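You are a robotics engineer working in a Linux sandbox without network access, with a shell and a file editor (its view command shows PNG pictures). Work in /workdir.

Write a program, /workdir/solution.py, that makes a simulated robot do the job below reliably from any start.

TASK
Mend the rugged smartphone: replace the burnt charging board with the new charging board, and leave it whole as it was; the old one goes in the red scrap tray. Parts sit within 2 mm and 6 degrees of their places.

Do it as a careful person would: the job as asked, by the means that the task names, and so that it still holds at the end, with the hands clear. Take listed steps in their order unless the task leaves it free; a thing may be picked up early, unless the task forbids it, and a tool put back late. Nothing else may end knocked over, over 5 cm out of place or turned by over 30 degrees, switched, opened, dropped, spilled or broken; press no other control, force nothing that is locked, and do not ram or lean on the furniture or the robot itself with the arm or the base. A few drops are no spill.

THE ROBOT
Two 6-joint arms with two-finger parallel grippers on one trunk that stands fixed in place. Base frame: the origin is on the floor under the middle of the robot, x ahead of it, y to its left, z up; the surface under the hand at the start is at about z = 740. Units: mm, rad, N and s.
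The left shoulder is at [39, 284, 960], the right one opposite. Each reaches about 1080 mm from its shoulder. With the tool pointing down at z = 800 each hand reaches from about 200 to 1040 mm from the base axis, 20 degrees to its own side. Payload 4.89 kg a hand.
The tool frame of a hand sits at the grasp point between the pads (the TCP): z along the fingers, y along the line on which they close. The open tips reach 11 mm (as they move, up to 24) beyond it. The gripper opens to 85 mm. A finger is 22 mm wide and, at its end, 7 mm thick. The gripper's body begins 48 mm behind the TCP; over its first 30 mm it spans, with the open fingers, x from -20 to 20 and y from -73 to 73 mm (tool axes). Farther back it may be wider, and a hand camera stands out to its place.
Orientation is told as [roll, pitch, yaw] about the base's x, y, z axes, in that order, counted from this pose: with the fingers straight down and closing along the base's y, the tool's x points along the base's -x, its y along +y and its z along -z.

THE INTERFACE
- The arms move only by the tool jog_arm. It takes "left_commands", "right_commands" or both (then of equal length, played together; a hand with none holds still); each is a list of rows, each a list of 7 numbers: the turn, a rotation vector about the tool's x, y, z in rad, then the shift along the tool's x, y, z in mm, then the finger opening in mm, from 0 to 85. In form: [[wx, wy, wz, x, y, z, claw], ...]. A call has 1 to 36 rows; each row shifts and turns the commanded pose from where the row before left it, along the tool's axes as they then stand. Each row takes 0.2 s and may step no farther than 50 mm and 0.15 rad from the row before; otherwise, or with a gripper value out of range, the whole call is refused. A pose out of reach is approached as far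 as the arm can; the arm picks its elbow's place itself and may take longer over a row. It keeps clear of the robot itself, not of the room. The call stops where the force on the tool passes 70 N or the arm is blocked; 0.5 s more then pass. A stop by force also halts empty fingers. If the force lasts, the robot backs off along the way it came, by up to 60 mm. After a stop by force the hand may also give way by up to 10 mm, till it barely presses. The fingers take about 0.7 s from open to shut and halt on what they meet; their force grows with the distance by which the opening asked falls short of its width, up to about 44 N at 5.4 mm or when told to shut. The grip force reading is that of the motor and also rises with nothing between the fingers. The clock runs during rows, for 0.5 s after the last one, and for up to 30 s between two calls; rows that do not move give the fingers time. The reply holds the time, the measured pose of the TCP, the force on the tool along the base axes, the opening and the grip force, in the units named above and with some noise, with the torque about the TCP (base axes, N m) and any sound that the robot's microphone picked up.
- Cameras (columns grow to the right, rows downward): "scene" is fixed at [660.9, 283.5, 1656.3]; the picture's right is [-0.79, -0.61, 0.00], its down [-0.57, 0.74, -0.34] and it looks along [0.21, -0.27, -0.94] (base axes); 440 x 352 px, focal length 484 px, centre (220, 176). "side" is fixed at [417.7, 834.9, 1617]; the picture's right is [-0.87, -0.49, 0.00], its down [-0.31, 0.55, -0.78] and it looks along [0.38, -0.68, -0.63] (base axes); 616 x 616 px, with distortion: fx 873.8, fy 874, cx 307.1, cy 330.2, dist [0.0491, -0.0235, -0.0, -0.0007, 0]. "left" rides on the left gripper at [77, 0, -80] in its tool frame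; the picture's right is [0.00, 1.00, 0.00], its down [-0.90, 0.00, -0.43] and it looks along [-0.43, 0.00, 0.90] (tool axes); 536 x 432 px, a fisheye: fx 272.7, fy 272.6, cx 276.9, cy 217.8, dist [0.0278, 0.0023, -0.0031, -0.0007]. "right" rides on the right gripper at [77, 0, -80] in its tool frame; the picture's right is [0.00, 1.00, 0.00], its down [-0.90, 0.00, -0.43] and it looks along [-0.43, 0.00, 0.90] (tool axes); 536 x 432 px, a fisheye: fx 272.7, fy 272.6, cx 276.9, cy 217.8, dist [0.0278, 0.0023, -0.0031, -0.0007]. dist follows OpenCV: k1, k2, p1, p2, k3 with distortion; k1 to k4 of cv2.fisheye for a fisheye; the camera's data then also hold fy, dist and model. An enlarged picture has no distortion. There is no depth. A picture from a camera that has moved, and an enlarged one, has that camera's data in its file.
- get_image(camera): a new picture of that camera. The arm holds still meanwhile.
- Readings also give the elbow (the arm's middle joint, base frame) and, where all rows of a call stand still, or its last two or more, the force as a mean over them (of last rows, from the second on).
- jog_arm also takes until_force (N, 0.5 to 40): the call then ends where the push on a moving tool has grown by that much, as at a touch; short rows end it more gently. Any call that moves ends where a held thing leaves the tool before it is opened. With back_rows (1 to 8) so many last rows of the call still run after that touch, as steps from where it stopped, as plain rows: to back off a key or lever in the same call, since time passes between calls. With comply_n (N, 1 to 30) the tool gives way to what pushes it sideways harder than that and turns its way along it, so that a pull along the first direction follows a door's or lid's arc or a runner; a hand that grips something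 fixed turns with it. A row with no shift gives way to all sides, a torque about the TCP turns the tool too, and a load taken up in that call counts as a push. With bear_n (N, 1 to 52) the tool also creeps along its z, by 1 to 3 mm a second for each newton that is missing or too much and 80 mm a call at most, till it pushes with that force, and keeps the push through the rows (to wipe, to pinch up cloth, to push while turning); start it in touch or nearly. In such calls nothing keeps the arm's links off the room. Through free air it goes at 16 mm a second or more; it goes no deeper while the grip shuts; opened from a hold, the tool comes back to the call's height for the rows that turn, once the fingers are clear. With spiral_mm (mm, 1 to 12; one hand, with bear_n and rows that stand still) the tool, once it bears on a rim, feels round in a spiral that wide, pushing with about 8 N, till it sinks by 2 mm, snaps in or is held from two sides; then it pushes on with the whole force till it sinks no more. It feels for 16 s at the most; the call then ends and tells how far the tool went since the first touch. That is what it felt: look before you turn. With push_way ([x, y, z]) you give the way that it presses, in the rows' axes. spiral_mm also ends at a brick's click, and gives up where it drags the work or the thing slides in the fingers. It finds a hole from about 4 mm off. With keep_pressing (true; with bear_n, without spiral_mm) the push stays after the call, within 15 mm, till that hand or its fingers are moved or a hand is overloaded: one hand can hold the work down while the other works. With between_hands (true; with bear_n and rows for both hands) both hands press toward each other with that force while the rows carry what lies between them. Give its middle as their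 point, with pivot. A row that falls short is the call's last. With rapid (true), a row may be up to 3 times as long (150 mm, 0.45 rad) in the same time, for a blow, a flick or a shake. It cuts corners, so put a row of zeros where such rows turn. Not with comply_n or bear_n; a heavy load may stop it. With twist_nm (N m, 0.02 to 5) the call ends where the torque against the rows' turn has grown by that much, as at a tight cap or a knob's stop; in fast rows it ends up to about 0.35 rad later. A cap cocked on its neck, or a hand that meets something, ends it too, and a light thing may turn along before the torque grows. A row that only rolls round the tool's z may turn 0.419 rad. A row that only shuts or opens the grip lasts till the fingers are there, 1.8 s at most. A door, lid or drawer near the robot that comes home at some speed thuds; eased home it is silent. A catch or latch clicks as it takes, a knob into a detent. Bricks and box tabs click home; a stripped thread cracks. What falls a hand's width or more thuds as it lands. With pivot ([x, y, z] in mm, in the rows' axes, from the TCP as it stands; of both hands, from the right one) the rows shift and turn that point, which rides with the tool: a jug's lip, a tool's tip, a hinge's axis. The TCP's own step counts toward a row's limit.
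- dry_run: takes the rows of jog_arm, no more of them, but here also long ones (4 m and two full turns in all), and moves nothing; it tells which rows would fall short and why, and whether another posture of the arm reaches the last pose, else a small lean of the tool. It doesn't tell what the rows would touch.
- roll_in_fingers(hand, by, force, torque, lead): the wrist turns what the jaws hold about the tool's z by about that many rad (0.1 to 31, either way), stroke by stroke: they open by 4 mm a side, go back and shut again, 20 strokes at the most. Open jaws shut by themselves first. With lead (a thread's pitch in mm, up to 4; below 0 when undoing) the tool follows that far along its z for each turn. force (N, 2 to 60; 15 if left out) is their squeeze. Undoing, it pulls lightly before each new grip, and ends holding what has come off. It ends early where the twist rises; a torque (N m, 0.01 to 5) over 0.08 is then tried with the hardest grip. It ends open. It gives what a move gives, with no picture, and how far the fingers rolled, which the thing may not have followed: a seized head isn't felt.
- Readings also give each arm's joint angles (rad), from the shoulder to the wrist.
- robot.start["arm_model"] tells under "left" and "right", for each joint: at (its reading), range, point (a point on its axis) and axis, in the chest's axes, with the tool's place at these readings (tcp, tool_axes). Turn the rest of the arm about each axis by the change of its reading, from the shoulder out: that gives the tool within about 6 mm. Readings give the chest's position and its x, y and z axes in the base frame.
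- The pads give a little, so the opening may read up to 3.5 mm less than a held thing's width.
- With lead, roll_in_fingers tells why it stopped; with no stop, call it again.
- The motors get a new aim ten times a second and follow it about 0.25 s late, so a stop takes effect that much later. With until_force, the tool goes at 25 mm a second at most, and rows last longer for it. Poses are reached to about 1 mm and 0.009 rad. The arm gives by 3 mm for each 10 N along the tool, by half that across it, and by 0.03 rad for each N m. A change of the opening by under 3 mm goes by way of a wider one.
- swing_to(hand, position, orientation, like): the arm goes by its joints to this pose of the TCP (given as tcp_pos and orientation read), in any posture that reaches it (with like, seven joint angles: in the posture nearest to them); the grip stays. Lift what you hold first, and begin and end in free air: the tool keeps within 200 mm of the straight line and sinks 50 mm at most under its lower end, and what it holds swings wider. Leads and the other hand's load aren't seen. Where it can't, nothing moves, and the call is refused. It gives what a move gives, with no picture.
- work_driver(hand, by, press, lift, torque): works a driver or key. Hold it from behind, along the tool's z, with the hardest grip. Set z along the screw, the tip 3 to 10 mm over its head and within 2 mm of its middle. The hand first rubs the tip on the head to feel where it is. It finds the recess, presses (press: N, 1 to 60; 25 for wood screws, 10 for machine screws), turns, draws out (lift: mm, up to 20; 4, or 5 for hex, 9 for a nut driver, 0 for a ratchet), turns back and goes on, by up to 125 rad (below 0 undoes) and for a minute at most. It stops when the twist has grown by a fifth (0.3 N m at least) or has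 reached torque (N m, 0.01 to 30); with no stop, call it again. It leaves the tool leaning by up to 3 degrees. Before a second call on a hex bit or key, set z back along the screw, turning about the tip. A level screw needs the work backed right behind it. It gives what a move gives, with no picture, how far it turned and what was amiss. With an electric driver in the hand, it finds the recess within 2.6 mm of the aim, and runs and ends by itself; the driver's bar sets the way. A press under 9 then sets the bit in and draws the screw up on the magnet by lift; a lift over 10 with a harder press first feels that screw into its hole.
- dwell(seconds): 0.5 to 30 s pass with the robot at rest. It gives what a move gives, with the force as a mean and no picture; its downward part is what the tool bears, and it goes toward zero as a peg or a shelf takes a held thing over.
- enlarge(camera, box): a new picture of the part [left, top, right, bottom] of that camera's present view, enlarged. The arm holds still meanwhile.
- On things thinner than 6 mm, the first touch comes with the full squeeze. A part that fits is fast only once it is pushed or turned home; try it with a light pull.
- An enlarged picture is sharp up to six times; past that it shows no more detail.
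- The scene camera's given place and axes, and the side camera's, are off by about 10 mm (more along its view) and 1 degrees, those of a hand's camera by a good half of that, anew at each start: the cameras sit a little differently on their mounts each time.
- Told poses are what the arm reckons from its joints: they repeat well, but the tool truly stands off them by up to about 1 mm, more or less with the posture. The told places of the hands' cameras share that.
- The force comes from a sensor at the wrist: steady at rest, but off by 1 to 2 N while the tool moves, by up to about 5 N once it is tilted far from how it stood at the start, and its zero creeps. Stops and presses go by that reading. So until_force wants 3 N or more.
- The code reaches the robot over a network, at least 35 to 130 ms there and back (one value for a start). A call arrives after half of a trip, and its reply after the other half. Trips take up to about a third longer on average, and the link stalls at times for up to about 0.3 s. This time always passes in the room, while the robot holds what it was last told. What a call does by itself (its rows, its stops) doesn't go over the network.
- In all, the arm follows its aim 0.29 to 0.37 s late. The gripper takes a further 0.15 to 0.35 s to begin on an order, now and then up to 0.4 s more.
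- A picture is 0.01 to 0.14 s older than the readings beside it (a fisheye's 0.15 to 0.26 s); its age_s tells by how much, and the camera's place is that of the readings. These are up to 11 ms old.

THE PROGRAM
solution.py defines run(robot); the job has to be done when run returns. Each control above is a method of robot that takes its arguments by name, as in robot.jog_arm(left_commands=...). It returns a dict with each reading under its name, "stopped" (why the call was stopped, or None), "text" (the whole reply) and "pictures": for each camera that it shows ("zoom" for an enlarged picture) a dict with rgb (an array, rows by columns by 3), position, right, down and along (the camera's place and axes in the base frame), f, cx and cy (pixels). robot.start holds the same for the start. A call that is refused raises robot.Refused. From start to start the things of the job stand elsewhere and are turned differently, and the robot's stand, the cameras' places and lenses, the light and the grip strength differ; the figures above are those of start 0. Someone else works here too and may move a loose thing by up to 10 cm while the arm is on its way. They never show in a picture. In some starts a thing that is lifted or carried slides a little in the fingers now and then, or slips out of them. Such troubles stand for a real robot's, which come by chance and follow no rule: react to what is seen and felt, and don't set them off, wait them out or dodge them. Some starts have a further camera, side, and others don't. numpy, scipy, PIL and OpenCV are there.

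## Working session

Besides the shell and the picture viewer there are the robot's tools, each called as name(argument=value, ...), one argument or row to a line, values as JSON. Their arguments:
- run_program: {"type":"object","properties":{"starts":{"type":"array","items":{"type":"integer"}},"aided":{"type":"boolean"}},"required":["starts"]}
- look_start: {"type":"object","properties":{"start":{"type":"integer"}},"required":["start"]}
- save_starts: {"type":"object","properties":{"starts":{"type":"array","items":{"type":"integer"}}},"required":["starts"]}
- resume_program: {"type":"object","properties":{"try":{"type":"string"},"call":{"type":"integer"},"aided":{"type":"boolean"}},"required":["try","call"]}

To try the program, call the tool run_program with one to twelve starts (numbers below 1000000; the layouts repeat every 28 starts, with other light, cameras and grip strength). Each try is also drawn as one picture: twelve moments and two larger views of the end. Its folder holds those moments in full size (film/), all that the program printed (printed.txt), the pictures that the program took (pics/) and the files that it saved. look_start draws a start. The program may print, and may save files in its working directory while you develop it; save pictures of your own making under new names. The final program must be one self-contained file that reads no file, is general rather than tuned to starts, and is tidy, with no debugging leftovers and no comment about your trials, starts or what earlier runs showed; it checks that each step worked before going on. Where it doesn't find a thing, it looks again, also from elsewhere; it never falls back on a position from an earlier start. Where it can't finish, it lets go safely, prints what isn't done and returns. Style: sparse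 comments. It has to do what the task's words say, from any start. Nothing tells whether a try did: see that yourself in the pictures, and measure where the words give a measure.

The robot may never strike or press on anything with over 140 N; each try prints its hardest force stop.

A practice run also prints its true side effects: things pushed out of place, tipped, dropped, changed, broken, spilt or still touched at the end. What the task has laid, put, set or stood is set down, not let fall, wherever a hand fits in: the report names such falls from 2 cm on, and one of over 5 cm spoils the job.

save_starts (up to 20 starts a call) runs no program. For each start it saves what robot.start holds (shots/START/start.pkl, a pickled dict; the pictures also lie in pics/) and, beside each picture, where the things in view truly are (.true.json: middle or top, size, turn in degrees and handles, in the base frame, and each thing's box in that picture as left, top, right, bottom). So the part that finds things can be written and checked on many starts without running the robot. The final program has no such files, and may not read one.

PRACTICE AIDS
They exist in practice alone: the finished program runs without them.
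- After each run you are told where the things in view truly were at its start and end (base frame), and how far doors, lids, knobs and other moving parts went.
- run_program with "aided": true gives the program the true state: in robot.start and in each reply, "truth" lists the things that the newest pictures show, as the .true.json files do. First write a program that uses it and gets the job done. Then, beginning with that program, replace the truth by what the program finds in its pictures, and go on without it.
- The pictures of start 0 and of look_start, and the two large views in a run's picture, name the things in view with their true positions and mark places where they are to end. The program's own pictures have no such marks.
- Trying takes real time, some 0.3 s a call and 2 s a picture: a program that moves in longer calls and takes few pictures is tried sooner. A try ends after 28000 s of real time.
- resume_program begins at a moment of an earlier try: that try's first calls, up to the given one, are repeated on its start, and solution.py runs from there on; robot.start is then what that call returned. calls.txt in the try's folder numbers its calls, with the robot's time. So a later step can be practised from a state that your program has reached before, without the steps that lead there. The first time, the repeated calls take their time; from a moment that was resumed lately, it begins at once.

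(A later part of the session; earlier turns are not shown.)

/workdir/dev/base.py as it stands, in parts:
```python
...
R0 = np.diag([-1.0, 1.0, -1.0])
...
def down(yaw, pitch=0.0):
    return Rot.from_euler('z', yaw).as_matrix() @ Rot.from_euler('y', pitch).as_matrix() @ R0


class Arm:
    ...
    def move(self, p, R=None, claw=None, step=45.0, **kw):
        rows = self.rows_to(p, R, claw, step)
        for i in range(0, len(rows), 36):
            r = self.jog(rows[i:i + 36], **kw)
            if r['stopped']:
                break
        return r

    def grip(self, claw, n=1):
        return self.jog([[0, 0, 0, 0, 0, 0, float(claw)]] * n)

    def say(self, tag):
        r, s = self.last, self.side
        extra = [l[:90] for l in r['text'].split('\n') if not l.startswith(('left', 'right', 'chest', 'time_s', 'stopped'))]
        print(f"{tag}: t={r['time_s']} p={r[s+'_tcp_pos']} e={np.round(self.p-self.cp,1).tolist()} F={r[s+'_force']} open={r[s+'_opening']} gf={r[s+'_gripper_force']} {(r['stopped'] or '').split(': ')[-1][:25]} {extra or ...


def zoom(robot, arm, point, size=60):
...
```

View /workdir/pics/m1.png

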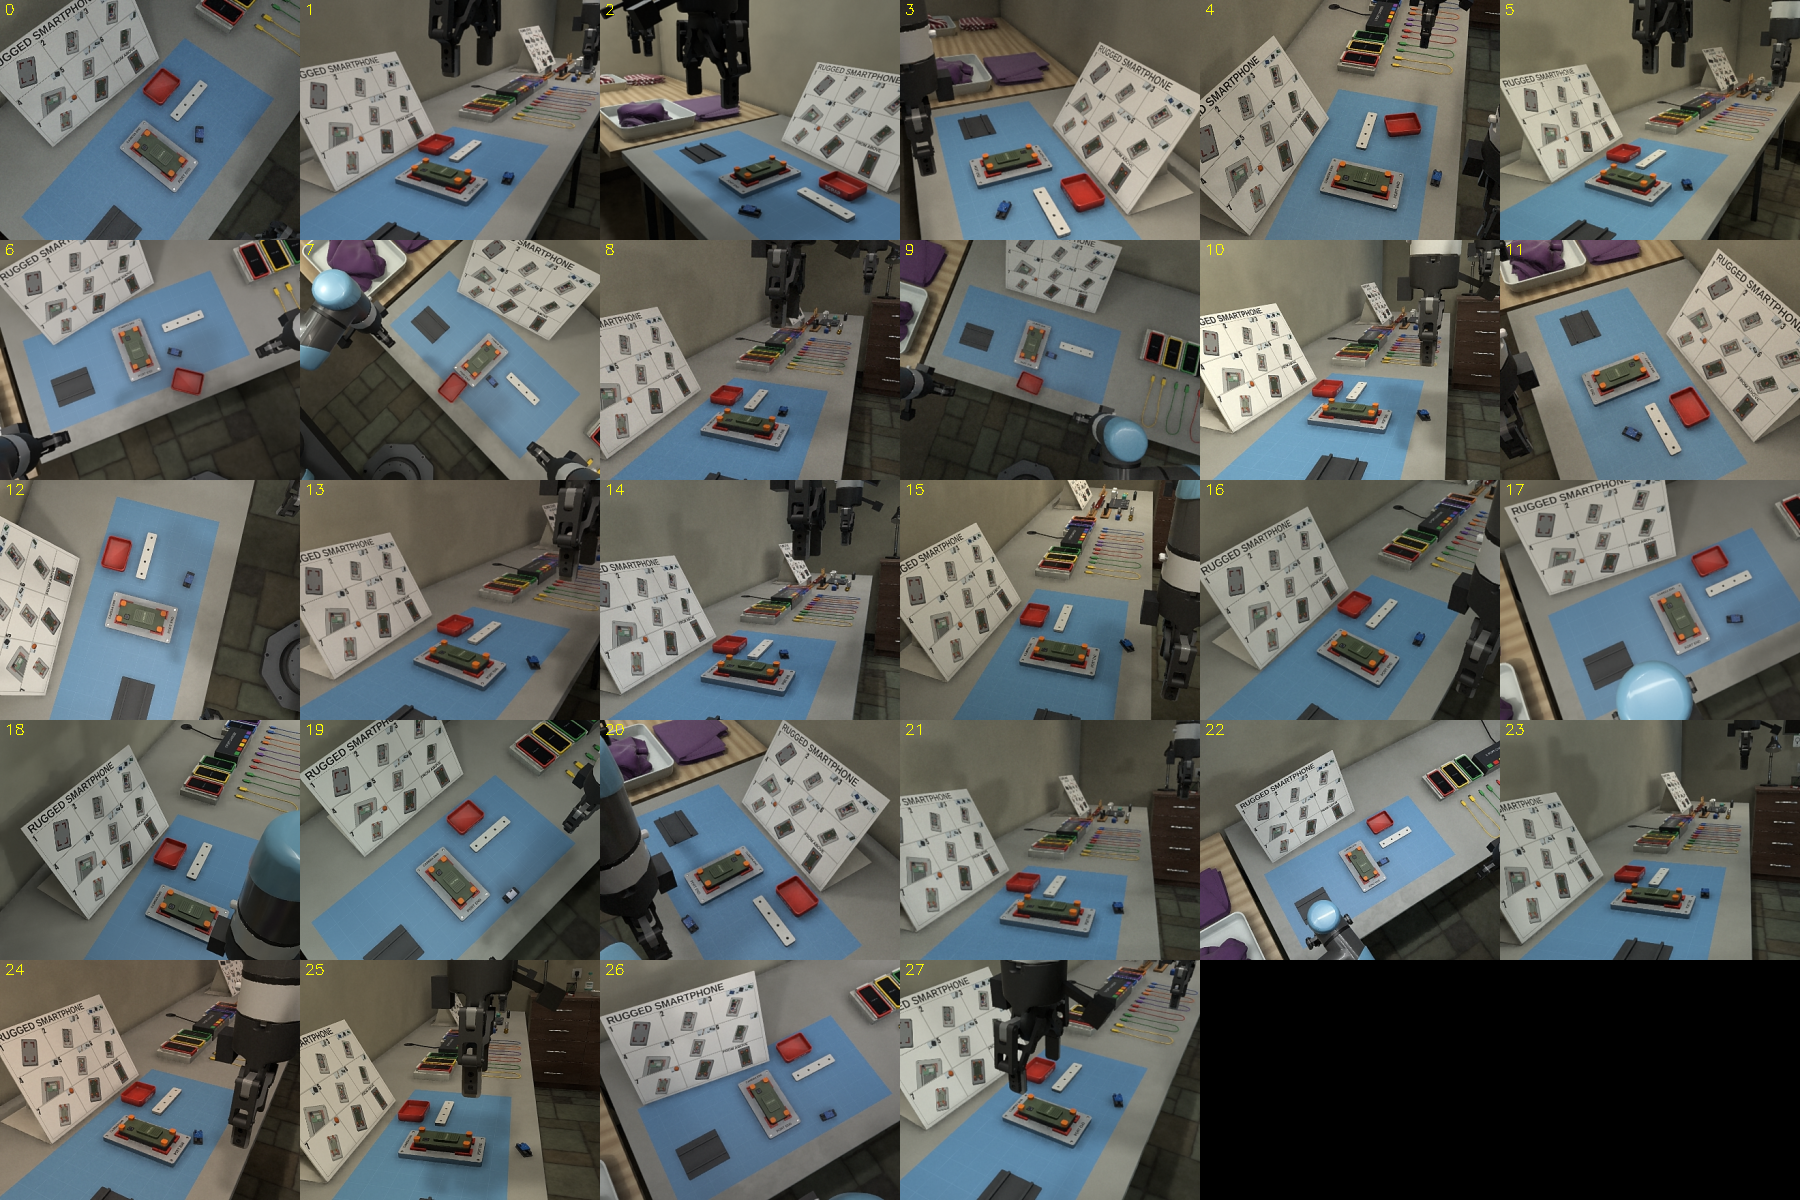

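```bash
cd /workdir; cat > dev/e1.py <<'E'

def run(robot):
    import pickle
    L = Arm(robot, 'left')
    T = {t['name']: t for t in robot.start['truth']}
    X, Y = T['rugged phone frame']['centre'][:2]
    log = []
    def shot(tag, point=None, size=170):
        r = zoom(robot, L, point, size) if point is not None else robot.get_image(camera='left')
        pic = r['pictures']['zoom' if point is not None else 'left']
        log.append(dict(tag=tag, pic=pic, p=L.p.copy(), R=L.R.copy(), opening=L.opening, keys=list(r)))
    C = [X, Y, 772]
    L.move([X - 60, Y - 60, 1000], down(0)); shot('high')
    L.move([X - 60, Y - 140, 930], down(0)); shot('high2')
    roll = lambda a: Rot.from_euler('x', a).as_matrix() @ R0
    for tag, p, R in [('y0', [0, 0, 850], down(0)), ('y90', [0, 0, 850], down(1.57)), ('y45', [0, 0, 850], down(0.8)), ('y-90', [0, 0, 850], down(-1.57)),
                      ('y-160', [0, 0, 850], down(-2.8)), ('low', [30, 0, 820], down(0)), ('l', [20, 60, 850], down(0)), ('r', [0, -50, 850], down(0)),
                      ('lean', [50, 0, 860], down(0, -0.45)), ('in', [-50, 0, 850], down(0, 0.25)), ('roll', [0, 0, 850], roll(-0.35)), ('up', [0, 0, 920], down(0))]:
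        L.move([X + p[0], Y + p[1], p[2]], R)
        shot(tag, C, 200)
        if tag in ('y0', 'y90', 'y-90', 'low'):
            shot(tag + 'a', [X - 55, Y, 772], 90); shot(tag + 'b', [X + 55, Y, 772], 90)
    L.move([X, Y, 815], down(0), claw=0); L.grip(0)
    L.move([X, Y, 795], step=1, until_force=3); L.say('touch')
    log.append(dict(tag='touch', p=L.p.copy()))
    L.move([X, Y, 850], claw=30)
    L.move([X - 20, Y + 130, 830]); shot('fingers', L.p - [11, 0, 10], 70)
    L.grip(85); shot('fingers85', L.p - [11, 0, 5], 120)
    b = T['charging board']['centre']
    for tag, p, R in [('b0', [0, 0, 810], down(0)), ('b1', [30, 0, 830], down(0)), ('b2', [10, 0, 810], down(0, -0.3))]:
        L.move([b[0] + p[0], b[1] + p[1], 850]); L.move([b[0] + p[0], b[1] + p[1], p[2]], R)
        shot(tag, b, 60)
    L.move(L.cp + [0, 0, 60])
    pickle.dump(dict(log=log, truth=robot.start['truth'], X=X, Y=Y), open('data.pkl', 'wb'))
E
cat dev/base.py dev/e1.py > solution.py
```

```text
(no output)
```

run_program(
  starts=[0,3,9,13,15,24],
  aided=true,
)

```text
start 0: the program ran to its end; ended at 57 s after 54 calls; force stops 0; side effects: none; picture: runs/015_start0/film.png
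truly, at the start (base frame, mm): charging board middle [736.0, -25.0, 753.0], turned -55.0 degrees; back cover middle [787.0, 100.0, 774.0], turned -90.0 degrees; rugged phone frame middle [787.0, 100.0, 763.0], turned -90.0 degrees; camera module middle [828.0, 112.0, 768.0], turned -90.0 degrees; corner guard middle [847.0, 123.0, 774.0], turned -90.0 degrees; corner guard middle [847.0, 77.0, 774.0], turned -90.0 degrees; corner guard middle [727.0, 123.0, 774.0], turned -90.0 degrees; corner guard middle [727.0, 77.0, 774.0], turned -90.0 degrees; red scrap tray top [912.0, -70.0, 744.0], turned -90.0 degrees; spares rest middle [736.0, -25.0, 745.0], turned -55.0 degrees; yellow lead middle [681.0, -467.0, 742.0]; pin block middle [822.0, -90.0, 745.0], turned -90.0 degrees; cover rest middle [747.0, 345.0, 745.0], turned -90.0 degrees; yellow small plug middle [799.0, -444.0, 744.0], turned -90.0 degrees; yellow wide plug middle [799.0, -492.0, 744.0], turned -90.0 degrees
truly, at the end (base frame, mm): charging board middle [736.0, -25.0, 753.0], turned -55.0 degrees; back cover middle [787.0, 100.0, 774.0], turned -90.0 degrees; rugged phone frame middle [787.0, 100.0, 763.0], turned -90.0 degrees; camera module middle [828.0, 112.0, 768.0], turned -90.0 degrees; corner guard middle [847.0, 123.0, 774.0], turned -90.0 degrees; corner guard middle [847.0, 77.0, 774.0], turned -90.0 degrees; corner guard middle [727.0, 123.0, 774.0], turned -90.0 degrees; corner guard middle [727.0, 77.0, 774.0], turned -90.0 degrees; red scrap tray top [912.0, -70.0, 744.0], turned -90.0 degrees; spares rest middle [736.0, -25.0, 745.0], turned -55.0 degrees; pin block middle [822.0, -90.0, 745.0], turned -90.0 degrees; scrap tray middle [912.0, -70.0, 752.0], turned -90.0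 degrees; leaflet middle [1104.0, 49.0, 873.0], turned -98.0 degrees; yellow lead middle [681.0, -467.0, 742.0]; cover rest middle [747.0, 345.0, 745.0], turned -90.0 degrees; yellow small plug middle [799.0, -444.0, 744.0], turned -90.0 degrees
touch: t=41.8 p=[787.1, 100.1, 803.4] e=[0.1, 0.1, 0.0] F=[0.3, 0.7, 1.0] open=0.0 gf=33.9 the force on the tool cha

start 3: the program ran to its end; ended at 53 s after 54 calls; force stops 0; side effects: none; picture: runs/015_start3/film.png
truly, at the start (base frame, mm): charging board middle [775.0, -98.0, 753.0], turned -127.0 degrees; back cover middle [837.0, 50.0, 774.0], turned -90.0 degrees; rugged phone frame middle [837.0, 50.0, 763.0], turned -90.0 degrees; camera module middle [878.0, 62.0, 768.0], turned -90.0 degrees; corner guard middle [897.0, 73.0, 774.0], turned -90.0 degrees; corner guard middle [897.0, 27.0, 774.0], turned -90.0 degrees; corner guard middle [777.0, 73.0, 774.0], turned -90.0 degrees; corner guard middle [777.0, 27.0, 774.0], turned -90.0 degrees; red scrap tray top [962.0, -120.0, 744.0], turned -90.0 degrees; spares rest middle [775.0, -98.0, 745.0], turned -127.0 degrees; pin block middle [872.0, -140.0, 745.0], turned -90.0 degrees; cover rest middle [797.0, 295.0, 745.0], turned -90.0 degrees; scrap tray middle [962.0, -120.0, 752.0], turned -90.0 degrees; yellow lead middle [731.0, -517.0, 742.0]
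truly, at the end (base frame, mm): charging board middle [775.0, -98.0, 753.0], turned -127.0 degrees; back cover middle [837.0, 50.0, 774.0], turned -90.0 degrees; rugged phone frame middle [837.0, 50.0, 763.0], turned -90.0 degrees; camera module middle [878.0, 62.0, 768.0], turned -90.0 degrees; corner guard middle [897.0, 73.0, 774.0], turned -90.0 degrees; corner guard middle [897.0, 27.0, 774.0], turned -90.0 degrees; corner guard middle [777.0, 73.0, 774.0], turned -90.0 degrees; corner guard middle [777.0, 27.0, 774.0], turned -90.0 degrees; red scrap tray top [962.0, -120.0, 744.0], turned -90.0 degrees; spares rest middle [775.0, -98.0, 745.0], turned -127.0 degrees; pin block middle [872.0, -140.0, 745.0], turned -90.0 degrees; scrap tray middle [962.0, -120.0, 752.0], turned -90.0 degrees; leaflet middle [1122.0, -7.0, 873.0], turned -90.0 degrees; cover rest middle [797.0, 295.0, 745.0], turned -90.0 degrees; loan phone middle [976.0, -455.0, 773.0], turned -90.0 degrees; yellow small plug middle [849.0, -494.0, 744.0], turned -90.0 degrees
touch: t=38.8 p=[836.6, 49.3, 803.0] e=[-0.4, -0.7, 0.0] F=[-0.5, 0.1, 1.5] open=0.0 gf=24.7 the force on the tool cha

start 9: the program ran to its end; ended at 51 s after 54 calls; force stops 0; side effects: none; picture: runs/015_start9/film.png
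truly, at the start (base frame, mm): charging board middle [867.0, 109.0, 753.0], turned -94.0 degrees; back cover middle [887.0, 200.0, 774.0], turned -90.0 degrees; rugged phone frame middle [887.0, 200.0, 763.0], turned -90.0 degrees; camera module middle [928.0, 212.0, 768.0], turned -90.0 degrees; corner guard middle [947.0, 223.0, 774.0], turned -90.0 degrees; corner guard middle [947.0, 177.0, 774.0], turned -90.0 degrees; corner guard middle [827.0, 223.0, 774.0], turned -90.0 degrees; corner guard middle [827.0, 177.0, 774.0], turned -90.0 degrees; red scrap tray top [723.0, 159.0, 744.0], turned -96.0 degrees; cover rest middle [847.0, 445.0, 745.0], turned -90.0 degrees; scrap tray middle [723.0, 159.0, 752.0], turned -96.0 degrees; pin block middle [922.0, 10.0, 745.0], turned -90.0 degrees; spares rest middle [867.0, 109.0, 745.0], turned -94.0 degrees; yellow lead middle [781.0, -367.0, 742.0]; yellow small plug middle [899.0, -344.0, 744.0], turned -90.0 degrees
truly, at the end (base frame, mm): charging board middle [867.0, 109.0, 753.0], turned -94.0 degrees; back cover middle [887.0, 200.0, 774.0], turned -90.0 degrees; rugged phone frame middle [887.0, 200.0, 763.0], turned -90.0 degrees; camera module middle [928.0, 212.0, 768.0], turned -90.0 degrees; corner guard middle [947.0, 223.0, 774.0], turned -90.0 degrees; corner guard middle [947.0, 177.0, 774.0], turned -90.0 degrees; corner guard middle [827.0, 223.0, 774.0], turned -90.0 degrees; corner guard middle [827.0, 177.0, 774.0], turned -90.0 degrees; red scrap tray top [723.0, 159.0, 744.0], turned -96.0 degrees; spares rest middle [867.0, 109.0, 745.0], turned -94.0 degrees; pin block middle [922.0, 10.0, 745.0], turned -90.0 degrees; scrap tray middle [723.0, 159.0, 752.0], turned -96.0 degrees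; leaflet middle [1201.0, 189.0, 873.0], turned -89.0 degrees; cover rest middle [847.0, 445.0, 745.0], turned -90.0 degrees; yellow lead middle [781.0, -367.0, 742.0]; yellow small plug middle [899.0, -344.0, 744.0], turned -90.0 degrees
touch: t=37.5 p=[887.1, 199.6, 803.3] e=[0.1, -0.4, 0.0] F=[-0.1, -0.3, 1.0] open=0.0 gf=18.8 the force on the tool cha

start 13: the program ran to its end; ended at 56 s after 54 calls; force stops 0; side effects: none; picture: runs/015_start13/film.png
truly, at the start (base frame, mm): charging board middle [694.0, -9.0, 753.0], turned -53.0 degrees; back cover middle [837.0, 100.0, 774.0], turned -90.0 degrees; rugged phone frame middle [837.0, 100.0, 763.0], turned -90.0 degrees; camera module middle [878.0, 112.0, 768.0], turned -90.0 degrees; corner guard middle [897.0, 123.0, 774.0], turned -90.0 degrees; corner guard middle [897.0, 77.0, 774.0], turned -90.0 degrees; corner guard middle [777.0, 123.0, 774.0], turned -90.0 degrees; corner guard middle [777.0, 77.0, 774.0], turned -90.0 degrees; red scrap tray top [962.0, -70.0, 744.0], turned -90.0 degrees; yellow lead middle [731.0, -467.0, 742.0]; cover rest middle [797.0, 345.0, 745.0], turned -90.0 degrees; yellow small plug middle [849.0, -444.0, 744.0], turned -90.0 degrees; spares rest middle [694.0, -9.0, 745.0], turned -53.0 degrees; pin block middle [872.0, -90.0, 745.0], turned -90.0 degrees; yellow wide plug middle [849.0, -492.0, 744.0], turned -90.0 degrees; loan phone middle [976.0, -405.0, 773.0], turned -90.0 degrees
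truly, at the end (base frame, mm): charging board middle [694.0, -9.0, 753.0], turned -53.0 degrees; back cover middle [837.0, 100.0, 774.0], turned -90.0 degrees; rugged phone frame middle [837.0, 100.0, 763.0], turned -90.0 degrees; camera module middle [878.0, 112.0, 768.0], turned -90.0 degrees; corner guard middle [897.0, 123.0, 774.0], turned -90.0 degrees; corner guard middle [897.0, 77.0, 774.0], turned -90.0 degrees; corner guard middle [777.0, 123.0, 774.0], turned -90.0 degrees; corner guard middle [777.0, 77.0, 774.0], turned -90.0 degrees; red scrap tray top [962.0, -70.0, 744.0], turned -90.0 degrees; spares rest middle [694.0, -9.0, 745.0], turned -53.0 degrees; pin block middle [872.0, -90.0, 745.0], turned -90.0 degrees; scrap tray middle [962.0, -70.0, 752.0], turned -90.0 degrees; cover rest middle [797.0, 345.0, 745.0], turned -90.0 degrees; yellow lead middle [731.0, -467.0, 742.0]; yellow small plug middle [849.0, -444.0, 744.0], turned -90.0 degrees; yellow wide plug middle [849.0, -492.0, 744.0], turned -90.0 degrees
touch: t=41.8 p=[836.3, 99.2, 803.2] e=[-0.7, -0.8, 0.0] F=[0.5, 0.1, 0.8] open=0.0 gf=19.5 the force on the tool cha

start 15: the program ran to its end; ended at 51 s after 54 calls; force stops 0; side effects: none; picture: runs/015_start15/film.png
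truly, at the start (base frame, mm): charging board middle [616.0, -2.0, 753.0], turned -56.0 degrees; back cover middle [787.0, 100.0, 774.0], turned -90.0 degrees; rugged phone frame middle [787.0, 100.0, 763.0], turned -90.0 degrees; camera module middle [828.0, 112.0, 768.0], turned -90.0 degrees; corner guard middle [847.0, 123.0, 774.0], turned -90.0 degrees; corner guard middle [847.0, 77.0, 774.0], turned -90.0 degrees; corner guard middle [727.0, 123.0, 774.0], turned -90.0 degrees; corner guard middle [727.0, 77.0, 774.0], turned -90.0 degrees; red scrap tray top [912.0, -70.0, 744.0], turned -90.0 degrees; cover rest middle [747.0, 345.0, 745.0], turned -90.0 degrees; spares rest middle [616.0, -2.0, 745.0], turned -56.0 degrees; pin block middle [822.0, -90.0, 745.0], turned -90.0 degrees; yellow lead middle [681.0, -467.0, 742.0]
truly, at the end (base frame, mm): charging board middle [616.0, -2.0, 753.0], turned -56.0 degrees; back cover middle [787.0, 100.0, 774.0], turned -90.0 degrees; rugged phone frame middle [787.0, 100.0, 763.0], turned -90.0 degrees; camera module middle [828.0, 112.0, 768.0], turned -90.0 degrees; corner guard middle [847.0, 123.0, 774.0], turned -90.0 degrees; corner guard middle [847.0, 77.0, 774.0], turned -90.0 degrees; corner guard middle [727.0, 123.0, 774.0], turned -90.0 degrees; corner guard middle [727.0, 77.0, 774.0], turned -90.0 degrees; red scrap tray top [912.0, -70.0, 744.0], turned -90.0 degrees; spares rest middle [616.0, -2.0, 745.0], turned -56.0 degrees; pin block middle [822.0, -90.0, 745.0], turned -90.0 degrees; scrap tray middle [912.0, -70.0, 752.0], turned -90.0 degrees; cover rest middle [747.0, 345.0, 745.0], turned -90.0 degrees; yellow lead middle [681.0, -467.0, 742.0]
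touch: t=37.4 p=[786.5, 99.3, 803.2] e=[-0.5, -0.7, 0.0] F=[0.2, 0.0, 0.7] open=0.0 gf=26.5 the force on the tool cha

start 24: the program ran to its end; ended at 54 s after 54 calls; force stops 0; side effects: none; picture: runs/015_start24/film.png
truly, at the start (base frame, mm): charging board middle [677.0, 26.0, 753.0], turned -67.0 degrees; back cover middle [787.0, 100.0, 774.0], turned -90.0 degrees; rugged phone frame middle [787.0, 100.0, 763.0], turned -90.0 degrees; camera module middle [828.0, 112.0, 768.0], turned -90.0 degrees; corner guard middle [847.0, 123.0, 774.0], turned -90.0 degrees; corner guard middle [847.0, 77.0, 774.0], turned -90.0 degrees; corner guard middle [727.0, 123.0, 774.0], turned -90.0 degrees; corner guard middle [727.0, 77.0, 774.0], turned -90.0 degrees; red scrap tray top [912.0, -70.0, 744.0], turned -90.0 degrees; cover rest middle [747.0, 345.0, 745.0], turned -90.0 degrees; spares rest middle [677.0, 26.0, 745.0], turned -67.0 degrees; pin block middle [822.0, -90.0, 745.0], turned -90.0 degrees
truly, at the end (base frame, mm): charging board middle [677.0, 26.0, 753.0], turned -67.0 degrees; back cover middle [787.0, 100.0, 774.0], turned -90.0 degrees; rugged phone frame middle [787.0, 100.0, 763.0], turned -90.0 degrees; camera module middle [828.0, 112.0, 768.0], turned -90.0 degrees; corner guard middle [847.0, 123.0, 774.0], turned -90.0 degrees; corner guard middle [847.0, 77.0, 774.0], turned -90.0 degrees; corner guard middle [727.0, 123.0, 774.0], turned -90.0 degrees; corner guard middle [727.0, 77.0, 774.0], turned -90.0 degrees; red scrap tray top [912.0, -70.0, 744.0], turned -90.0 degrees; spares rest middle [677.0, 26.0, 745.0], turned -67.0 degrees; pin block middle [822.0, -90.0, 745.0], turned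 -90.0 degrees; scrap tray middle [912.0, -70.0, 752.0], turned -90.0 degrees; cover rest middle [747.0, 345.0, 745.0], turned -90.0 degrees; leaflet middle [1079.0, 20.0, 873.0], turned -91.0 degrees
touch: t=39.8 p=[786.9, 99.9, 802.9] e=[-0.1, -0.1, 0.0] F=[0.1, -0.3, 0.4] open=0.0 gf=21.2 the force on the tool cha
```

```bash
cd /workdir; ls runs/*/data.pkl; cat runs/0{15,16,17,18,19,20}*/printed.txt | cut -c1-100
```

```text
runs/015_start0/data.pkl
runs/015_start13/data.pkl
runs/015_start15/data.pkl
runs/015_start24/data.pkl
runs/015_start3/data.pkl
runs/015_start9/data.pkl
touch: t=41.8 p=[787.1, 100.1, 803.4] e=[0.1, 0.1, 0.0] F=[0.3, 0.7, 1.0] open=0.0 gf=33.9 the force
touch: t=41.8 p=[836.3, 99.2, 803.2] e=[-0.7, -0.8, 0.0] F=[0.5, 0.1, 0.8] open=0.0 gf=19.5 the forc
touch: t=37.4 p=[786.5, 99.3, 803.2] e=[-0.5, -0.7, 0.0] F=[0.2, 0.0, 0.7] open=0.0 gf=26.5 the forc
touch: t=39.8 p=[786.9, 99.9, 802.9] e=[-0.1, -0.1, 0.0] F=[0.1, -0.3, 0.4] open=0.0 gf=21.2 the for
touch: t=38.8 p=[836.6, 49.3, 803.0] e=[-0.4, -0.7, 0.0] F=[-0.5, 0.1, 1.5] open=0.0 gf=24.7 the for
touch: t=37.5 p=[887.1, 199.6, 803.3] e=[0.1, -0.4, 0.0] F=[-0.1, -0.3, 1.0] open=0.0 gf=18.8 the focat: 'runs/016*/printed.txt': No such file or directory
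cat: 'runs/017*/printed.txt': No such file or directory
cat: 'runs/018*/printed.txt': No such file or directory
cat: 'runs/019*/printed.txt': No such file or directory
cat: 'runs/020*/printed.txt': No such file or directory
```

```bash
cd /workdir
python3 - <<'E'
import pickle,cv2,numpy as np
from scipy.spatial.transform import Rotation as Rot
rows=[]
offs=[]
for s in (0,3,9,13,15,24):
    d=pickle.load(open(f'runs/015_start{s}/data.pkl','rb'))
    for l in d['log']:
        if 'pic' in l:
            p=l['pic']; C=np.array([p['right'],p['down'],p['along']]).T
            offs.append(np.r_[l['R'].T@(p['position']-l['p']), (l['R'].T@C).ravel()])
    L={l['tag']:l for l in d['log']}
    if s in (3,13,24):
        rows.append(np.hstack([cv2.resize(L[t]['pic']['rgb'][:,:,::-1],(360,360),interpolation=cv2.INTER_AREA) for t in ('high','y0','y90','lowa','b1')]))
offs=np.array(offs); print(offs.mean(0).round(4), offs.std(0).round(4)); print(L['y0']['keys'])
cv2.imwrite('pics/m1.png',np.vstack(rows))
E
```

```text
[ 7.69669e+01 -2.00000e-04 -7.96788e+01 -9.00000e-04 -9.02700e-01
 -4.30300e-01  1.00000e+00 -8.00000e-04 -4.00000e-04  1.00000e-04
 -4.30300e-01  9.02700e-01] [0.2323 0.2411 0.1955 0.0008 0.0007 0.0016 0.     0.001  0.0015 0.0016
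 0.0016 0.0007]
['stopped', 'text', '1.36 times; it has an f, cx and cy of its own', 'truth', 'pictures']
```

View /workdir/pics/m1.png

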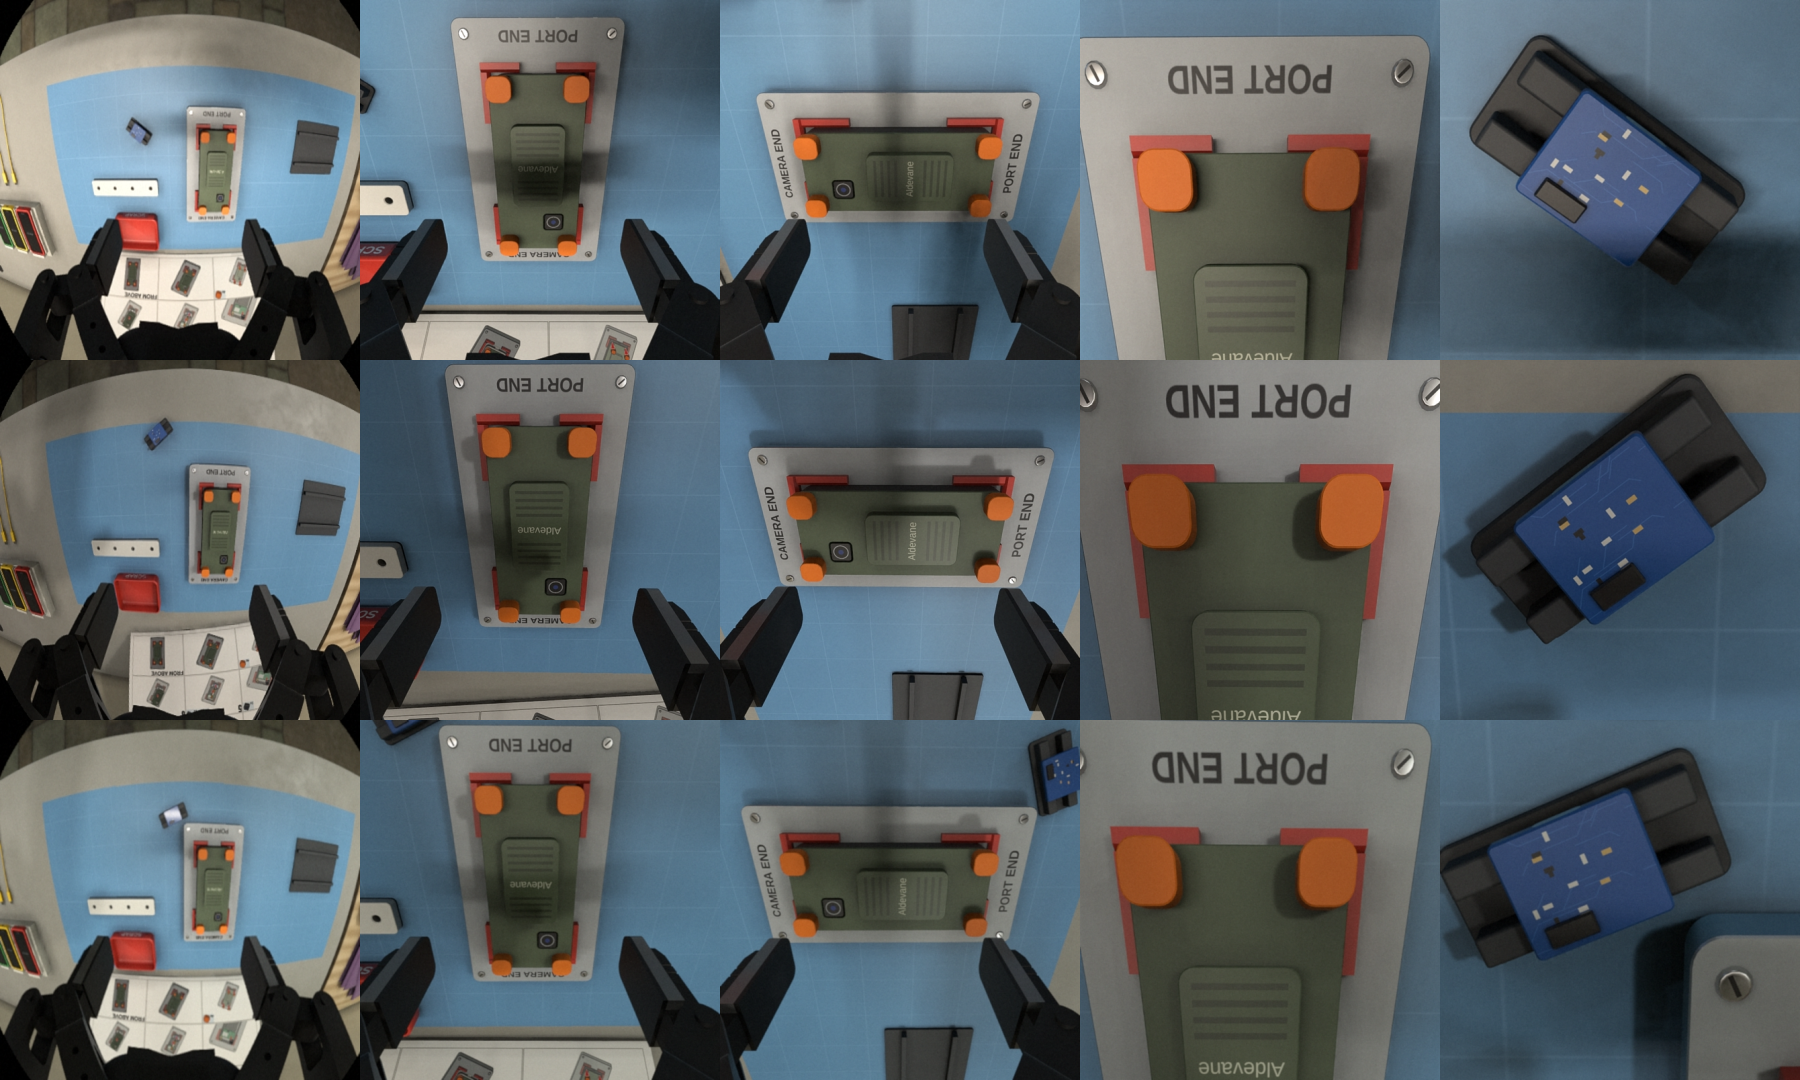

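```bash
cd /workdir; ls; ls dev runs; cat dev/base.py; cat dev/kin.py; cat dev/e1.py
```

```text
dev
pics
runs
shots
solution.py
start0
dev:
base.py
e1.py
kin.py
mont.py

runs:
003_start0
004_start0
005_start0
006_start18
007_start18
008_start18
009_start18
010_start18
011_start18
012_start18
013_start18
014_start1
015_start0
015_start13
015_start15
015_start24
015_start3
015_start9
import math
import numpy as np
import cv2
from scipy.spatial.transform import Rotation as Rot

R0 = np.diag([-1.0, 1.0, -1.0])


def rot_of(rpy):
    return Rot.from_euler('xyz', rpy).as_matrix() @ R0


def down(yaw, pitch=0.0):
    return Rot.from_euler('z', yaw).as_matrix() @ Rot.from_euler('y', pitch).as_matrix() @ R0


class Arm:
    def __init__(self, robot, side):
        self.robot, self.side = robot, side
        self.take(robot.start)
        self.claw = min(85.0, self.opening) if robot.start[side + '_gripper_force'] < 10 else 0.0
        self.cp, self.cR = self.p.copy(), self.R.copy()

    def take(self, r):
        s = self.side
        self.last = r
        self.p = np.array(r[s + '_tcp_pos'], float)
        self.R = rot_of(r[s + '_orientation'])
        self.force = np.array(r[s + '_force'], float)
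        self.opening = r[s + '_opening']
        return r

    def rows_to(self, p, R=None, claw=None, step=45.0, turn=0.14, start=None):
        p0, Ra = start if start is not None else (self.cp, self.cR)
        R = Ra if R is None else R
        claw = self.claw if claw is None else claw
        w = Rot.from_matrix(Ra.T @ R).as_rotvec()
        d = np.asarray(p, float) - p0
        n = max(1, math.ceil(np.linalg.norm(d) / step), math.ceil(np.linalg.norm(w) / turn))
        rows, Rc = [], Ra
        for i in range(n):
            rows.append([*(w / n), *(Rc.T @ d / n), claw])
            Rc = Rc @ Rot.from_rotvec(w / n).as_matrix()
        return [[float(v) for v in r] for r in rows]

    def jog(self, rows, **kw):
        r = self.robot.jog_arm(**{self.side + '_commands': rows}, **kw)
        self.claw = rows[-1][6]
        p0 = self.cp.copy()
        for row in rows:
            self.cp = self.cp + self.cR @ row[3:6]
            self.cR = self.cR @ Rot.from_rotvec(row[:3]).as_matrix()
        self.take(r)
        if r['stopped'] or 'bear_n' in kw:
            d = self.cp - p0
            if 'until_force' in kw and np.linalg.norm(d) > 0:
                self.cp = p0 + d * ((self.p - p0) @ d) / (d @ d)
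            else:
                self.cp, self.cR = self.p.copy(), self.R.copy()
        return r

    def move(self, p, R=None, claw=None, step=45.0, **kw):
        rows = self.rows_to(p, R, claw, step)
        for i in range(0, len(rows), 36):
            r = self.jog(rows[i:i + 36], **kw)
            if r['stopped']:
                break
        return r

    def grip(self, claw, n=1):
        return self.jog([[0, 0, 0, 0, 0, 0, float(claw)]] * n)

    def say(self, tag):
        r, s = self.last, self.side
        extra = [l[:90] for l in r['text'].split('\n') if not l.startswith(('left', 'right', 'chest', 'time_s', 'stopped'))]
        print(f"{tag}: t={r['time_s']} p={r[s+'_tcp_pos']} e={np.round(self.p-self.cp,1).tolist()} F={r[s+'_force']} open={r[s+'_opening']} gf={r[s+'_gripper_force']} {(r['stopped'] or '').split(': ')[-1][:25]} {extra or ''}")


def zoom(robot, arm, point, size=60):
    R = arm.R
    c = arm.p + R @ np.array([77, 0, -80.0])
    ax = np.array([R @ [0, 1, 0], R @ [-0.903, 0, -0.43], R @ [-0.43, 0, 0.903]])
    v = ax @ (np.asarray(point, float) - c)
    th = math.atan2(math.hypot(v[0], v[1]), v[2])
    k = 272.7 * th * (1 + 0.0278 * th * th) / max(1e-9, math.hypot(v[0], v[1]))
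    u, w = 276.9 + k * v[0], 217.8 + k * v[1]
    h = 272.7 * size / np.linalg.norm(v) / 2
    return robot.enlarge(camera=arm.side, box=[int(max(0, u - h)), int(max(0, w - h)), int(min(536, u + h)), int(min(432, w + h))])


def truth(r, *names):
    for t in r.get('truth', []):
        if not names or t['name'] in names:
            print('   T', {k: v for k, v in t.items() if k != 'box'})


def fine(L, p, tol=0.3):
    p = np.array(p, float)
    L.move(p)
    for k in range(3):
        e = p - L.p
        if np.abs(e).max() < tol:
            break
        L.move(L.cp + e)
import pickle, math, sys
sys.path.insert(0,'/workdir/dev')
from base import *
s=pickle.load(open('/workdir/shots/0/start.pkl','rb'))
class Reach:
    def __init__(self, start, side):
        m = start['arm_model'][side]
        P, A = np.array(m['point']), np.array(m['axis'])
        self.base = P[0] + np.array(start['chest position'])
        n = A[1]
        flat = lambda v: v - n * (v @ n)
        self.upper, self.fore = np.linalg.norm(flat(P[3] - P[1])), np.linalg.norm(flat(P[4] - P[3]))
        z = np.array(m['tool_axes'])[2]
        wrist = P[6] + z * ((P[5] - P[6]) @ z)
        self.tool = np.linalg.norm(np.array(m['tcp']) - wrist)
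        self.link = np.linalg.norm(wrist - P[5])
        self.offset = (wrist - P[0]) @ n
    def bend(self, p, R):
        w = p - self.tool * R[:, 2] - self.base
        a = math.atan2(w[1], w[0]) - math.asin(self.offset / math.hypot(w[0], w[1]))
        n = np.array([-math.sin(a), math.cos(a), 0])
        a5 = np.cross(R[:, 2], n); a5 /= np.linalg.norm(a5)
        d = np.linalg.norm(w - self.offset * n - self.link * a5)
        c = (d * d - self.upper ** 2 - self.fore ** 2) / (2 * self.upper * self.fore)
        return d, (math.acos(c) if c < 1 else 0)
if __name__=='__main__':
    K={k:Reach(s,k) for k in('left','right')}
    for k,v in K.items(): print(vars(v), v.bend(np.array(s[k+'_tcp_pos']),down(0)))
    def need(k,p):
        for t in range(0,60):
            if K[k].bend(np.array(p,float),down(0,-math.radians(t)))[0]<807: return t
        return 99
    for ph in [(787,100),(837,100),(837,150),(837,50),(787,50),(787,150),(887,200),(737,100),(837,200),(787,0)]:
        x,y=ph
        pts={'gfar-':(x+60,y-23,797),'gfar+':(x+60,y+23,797),'board':(x-50,y,785),'pin0':(x+35,y-130,775),'pin3':(x+35,y-250,775),'tray':(x+125,y-170,770),'cover':(x-40,y+245,780)}
        print(ph,{n:(need('left',p),need('right',p)) for n,p in pts.items()})

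def run(robot):
    import pickle
    L = Arm(robot, 'left')
    T = {t['name']: t for t in robot.start['truth']}
    X, Y = T['rugged phone frame']['centre'][:2]
    log = []
    def shot(tag, point=None, size=170):
        r = zoom(robot, L, point, size) if point is not None else robot.get_image(camera='left')
        pic = r['pictures']['zoom' if point is not None else 'left']
        log.append(dict(tag=tag, pic=pic, p=L.p.copy(), R=L.R.copy(), opening=L.opening, keys=list(r)))
    C = [X, Y, 772]
    L.move([X - 60, Y - 60, 1000], down(0)); shot('high')
    L.move([X - 60, Y - 140, 930], down(0)); shot('high2')
    roll = lambda a: Rot.from_euler('x', a).as_matrix() @ R0
    for tag, p, R in [('y0', [0, 0, 850], down(0)), ('y90', [0, 0, 850], down(1.57)), ('y45', [0, 0, 850], down(0.8)), ('y-90', [0, 0, 850], down(-1.57)),
                      ('y-160', [0, 0, 850], down(-2.8)), ('low', [30, 0, 820], down(0)), ('l', [20, 60, 850], down(0)), ('r', [0, -50, 850], down(0)),
                      ('lean', [50, 0, 860], down(0, -0.45)), ('in', [-50, 0, 850], down(0, 0.25)), ('roll', [0, 0, 850], roll(-0.35)), ('up', [0, 0, 920], down(0))]:
        L.move([X + p[0], Y + p[1], p[2]], R)
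        shot(tag, C, 200)
        if tag in ('y0', 'y90', 'y-90', 'low'):
            shot(tag + 'a', [X - 55, Y, 772], 90); shot(tag + 'b', [X + 55, Y, 772], 90)
    L.move([X, Y, 815], down(0), claw=0); L.grip(0)
    L.move([X, Y, 795], step=1, until_force=3); L.say('touch')
    log.append(dict(tag='touch', p=L.p.copy()))
    L.move([X, Y, 850], claw=30)
    L.move([X - 20, Y + 130, 830]); shot('fingers', L.p - [11, 0, 10], 70)
    L.grip(85); shot('fingers85', L.p - [11, 0, 5], 120)
    b = T['charging board']['centre']
    for tag, p, R in [('b0', [0, 0, 810], down(0)), ('b1', [30, 0, 830], down(0)), ('b2', [10, 0, 810], down(0, -0.3))]:
        L.move([b[0] + p[0], b[1] + p[1], 850]); L.move([b[0] + p[0], b[1] + p[1], p[2]], R)
        shot(tag, b, 60)
    L.move(L.cp + [0, 0, 60])
    pickle.dump(dict(log=log, truth=robot.start['truth'], X=X, Y=Y), open('data.pkl', 'wb'))
```

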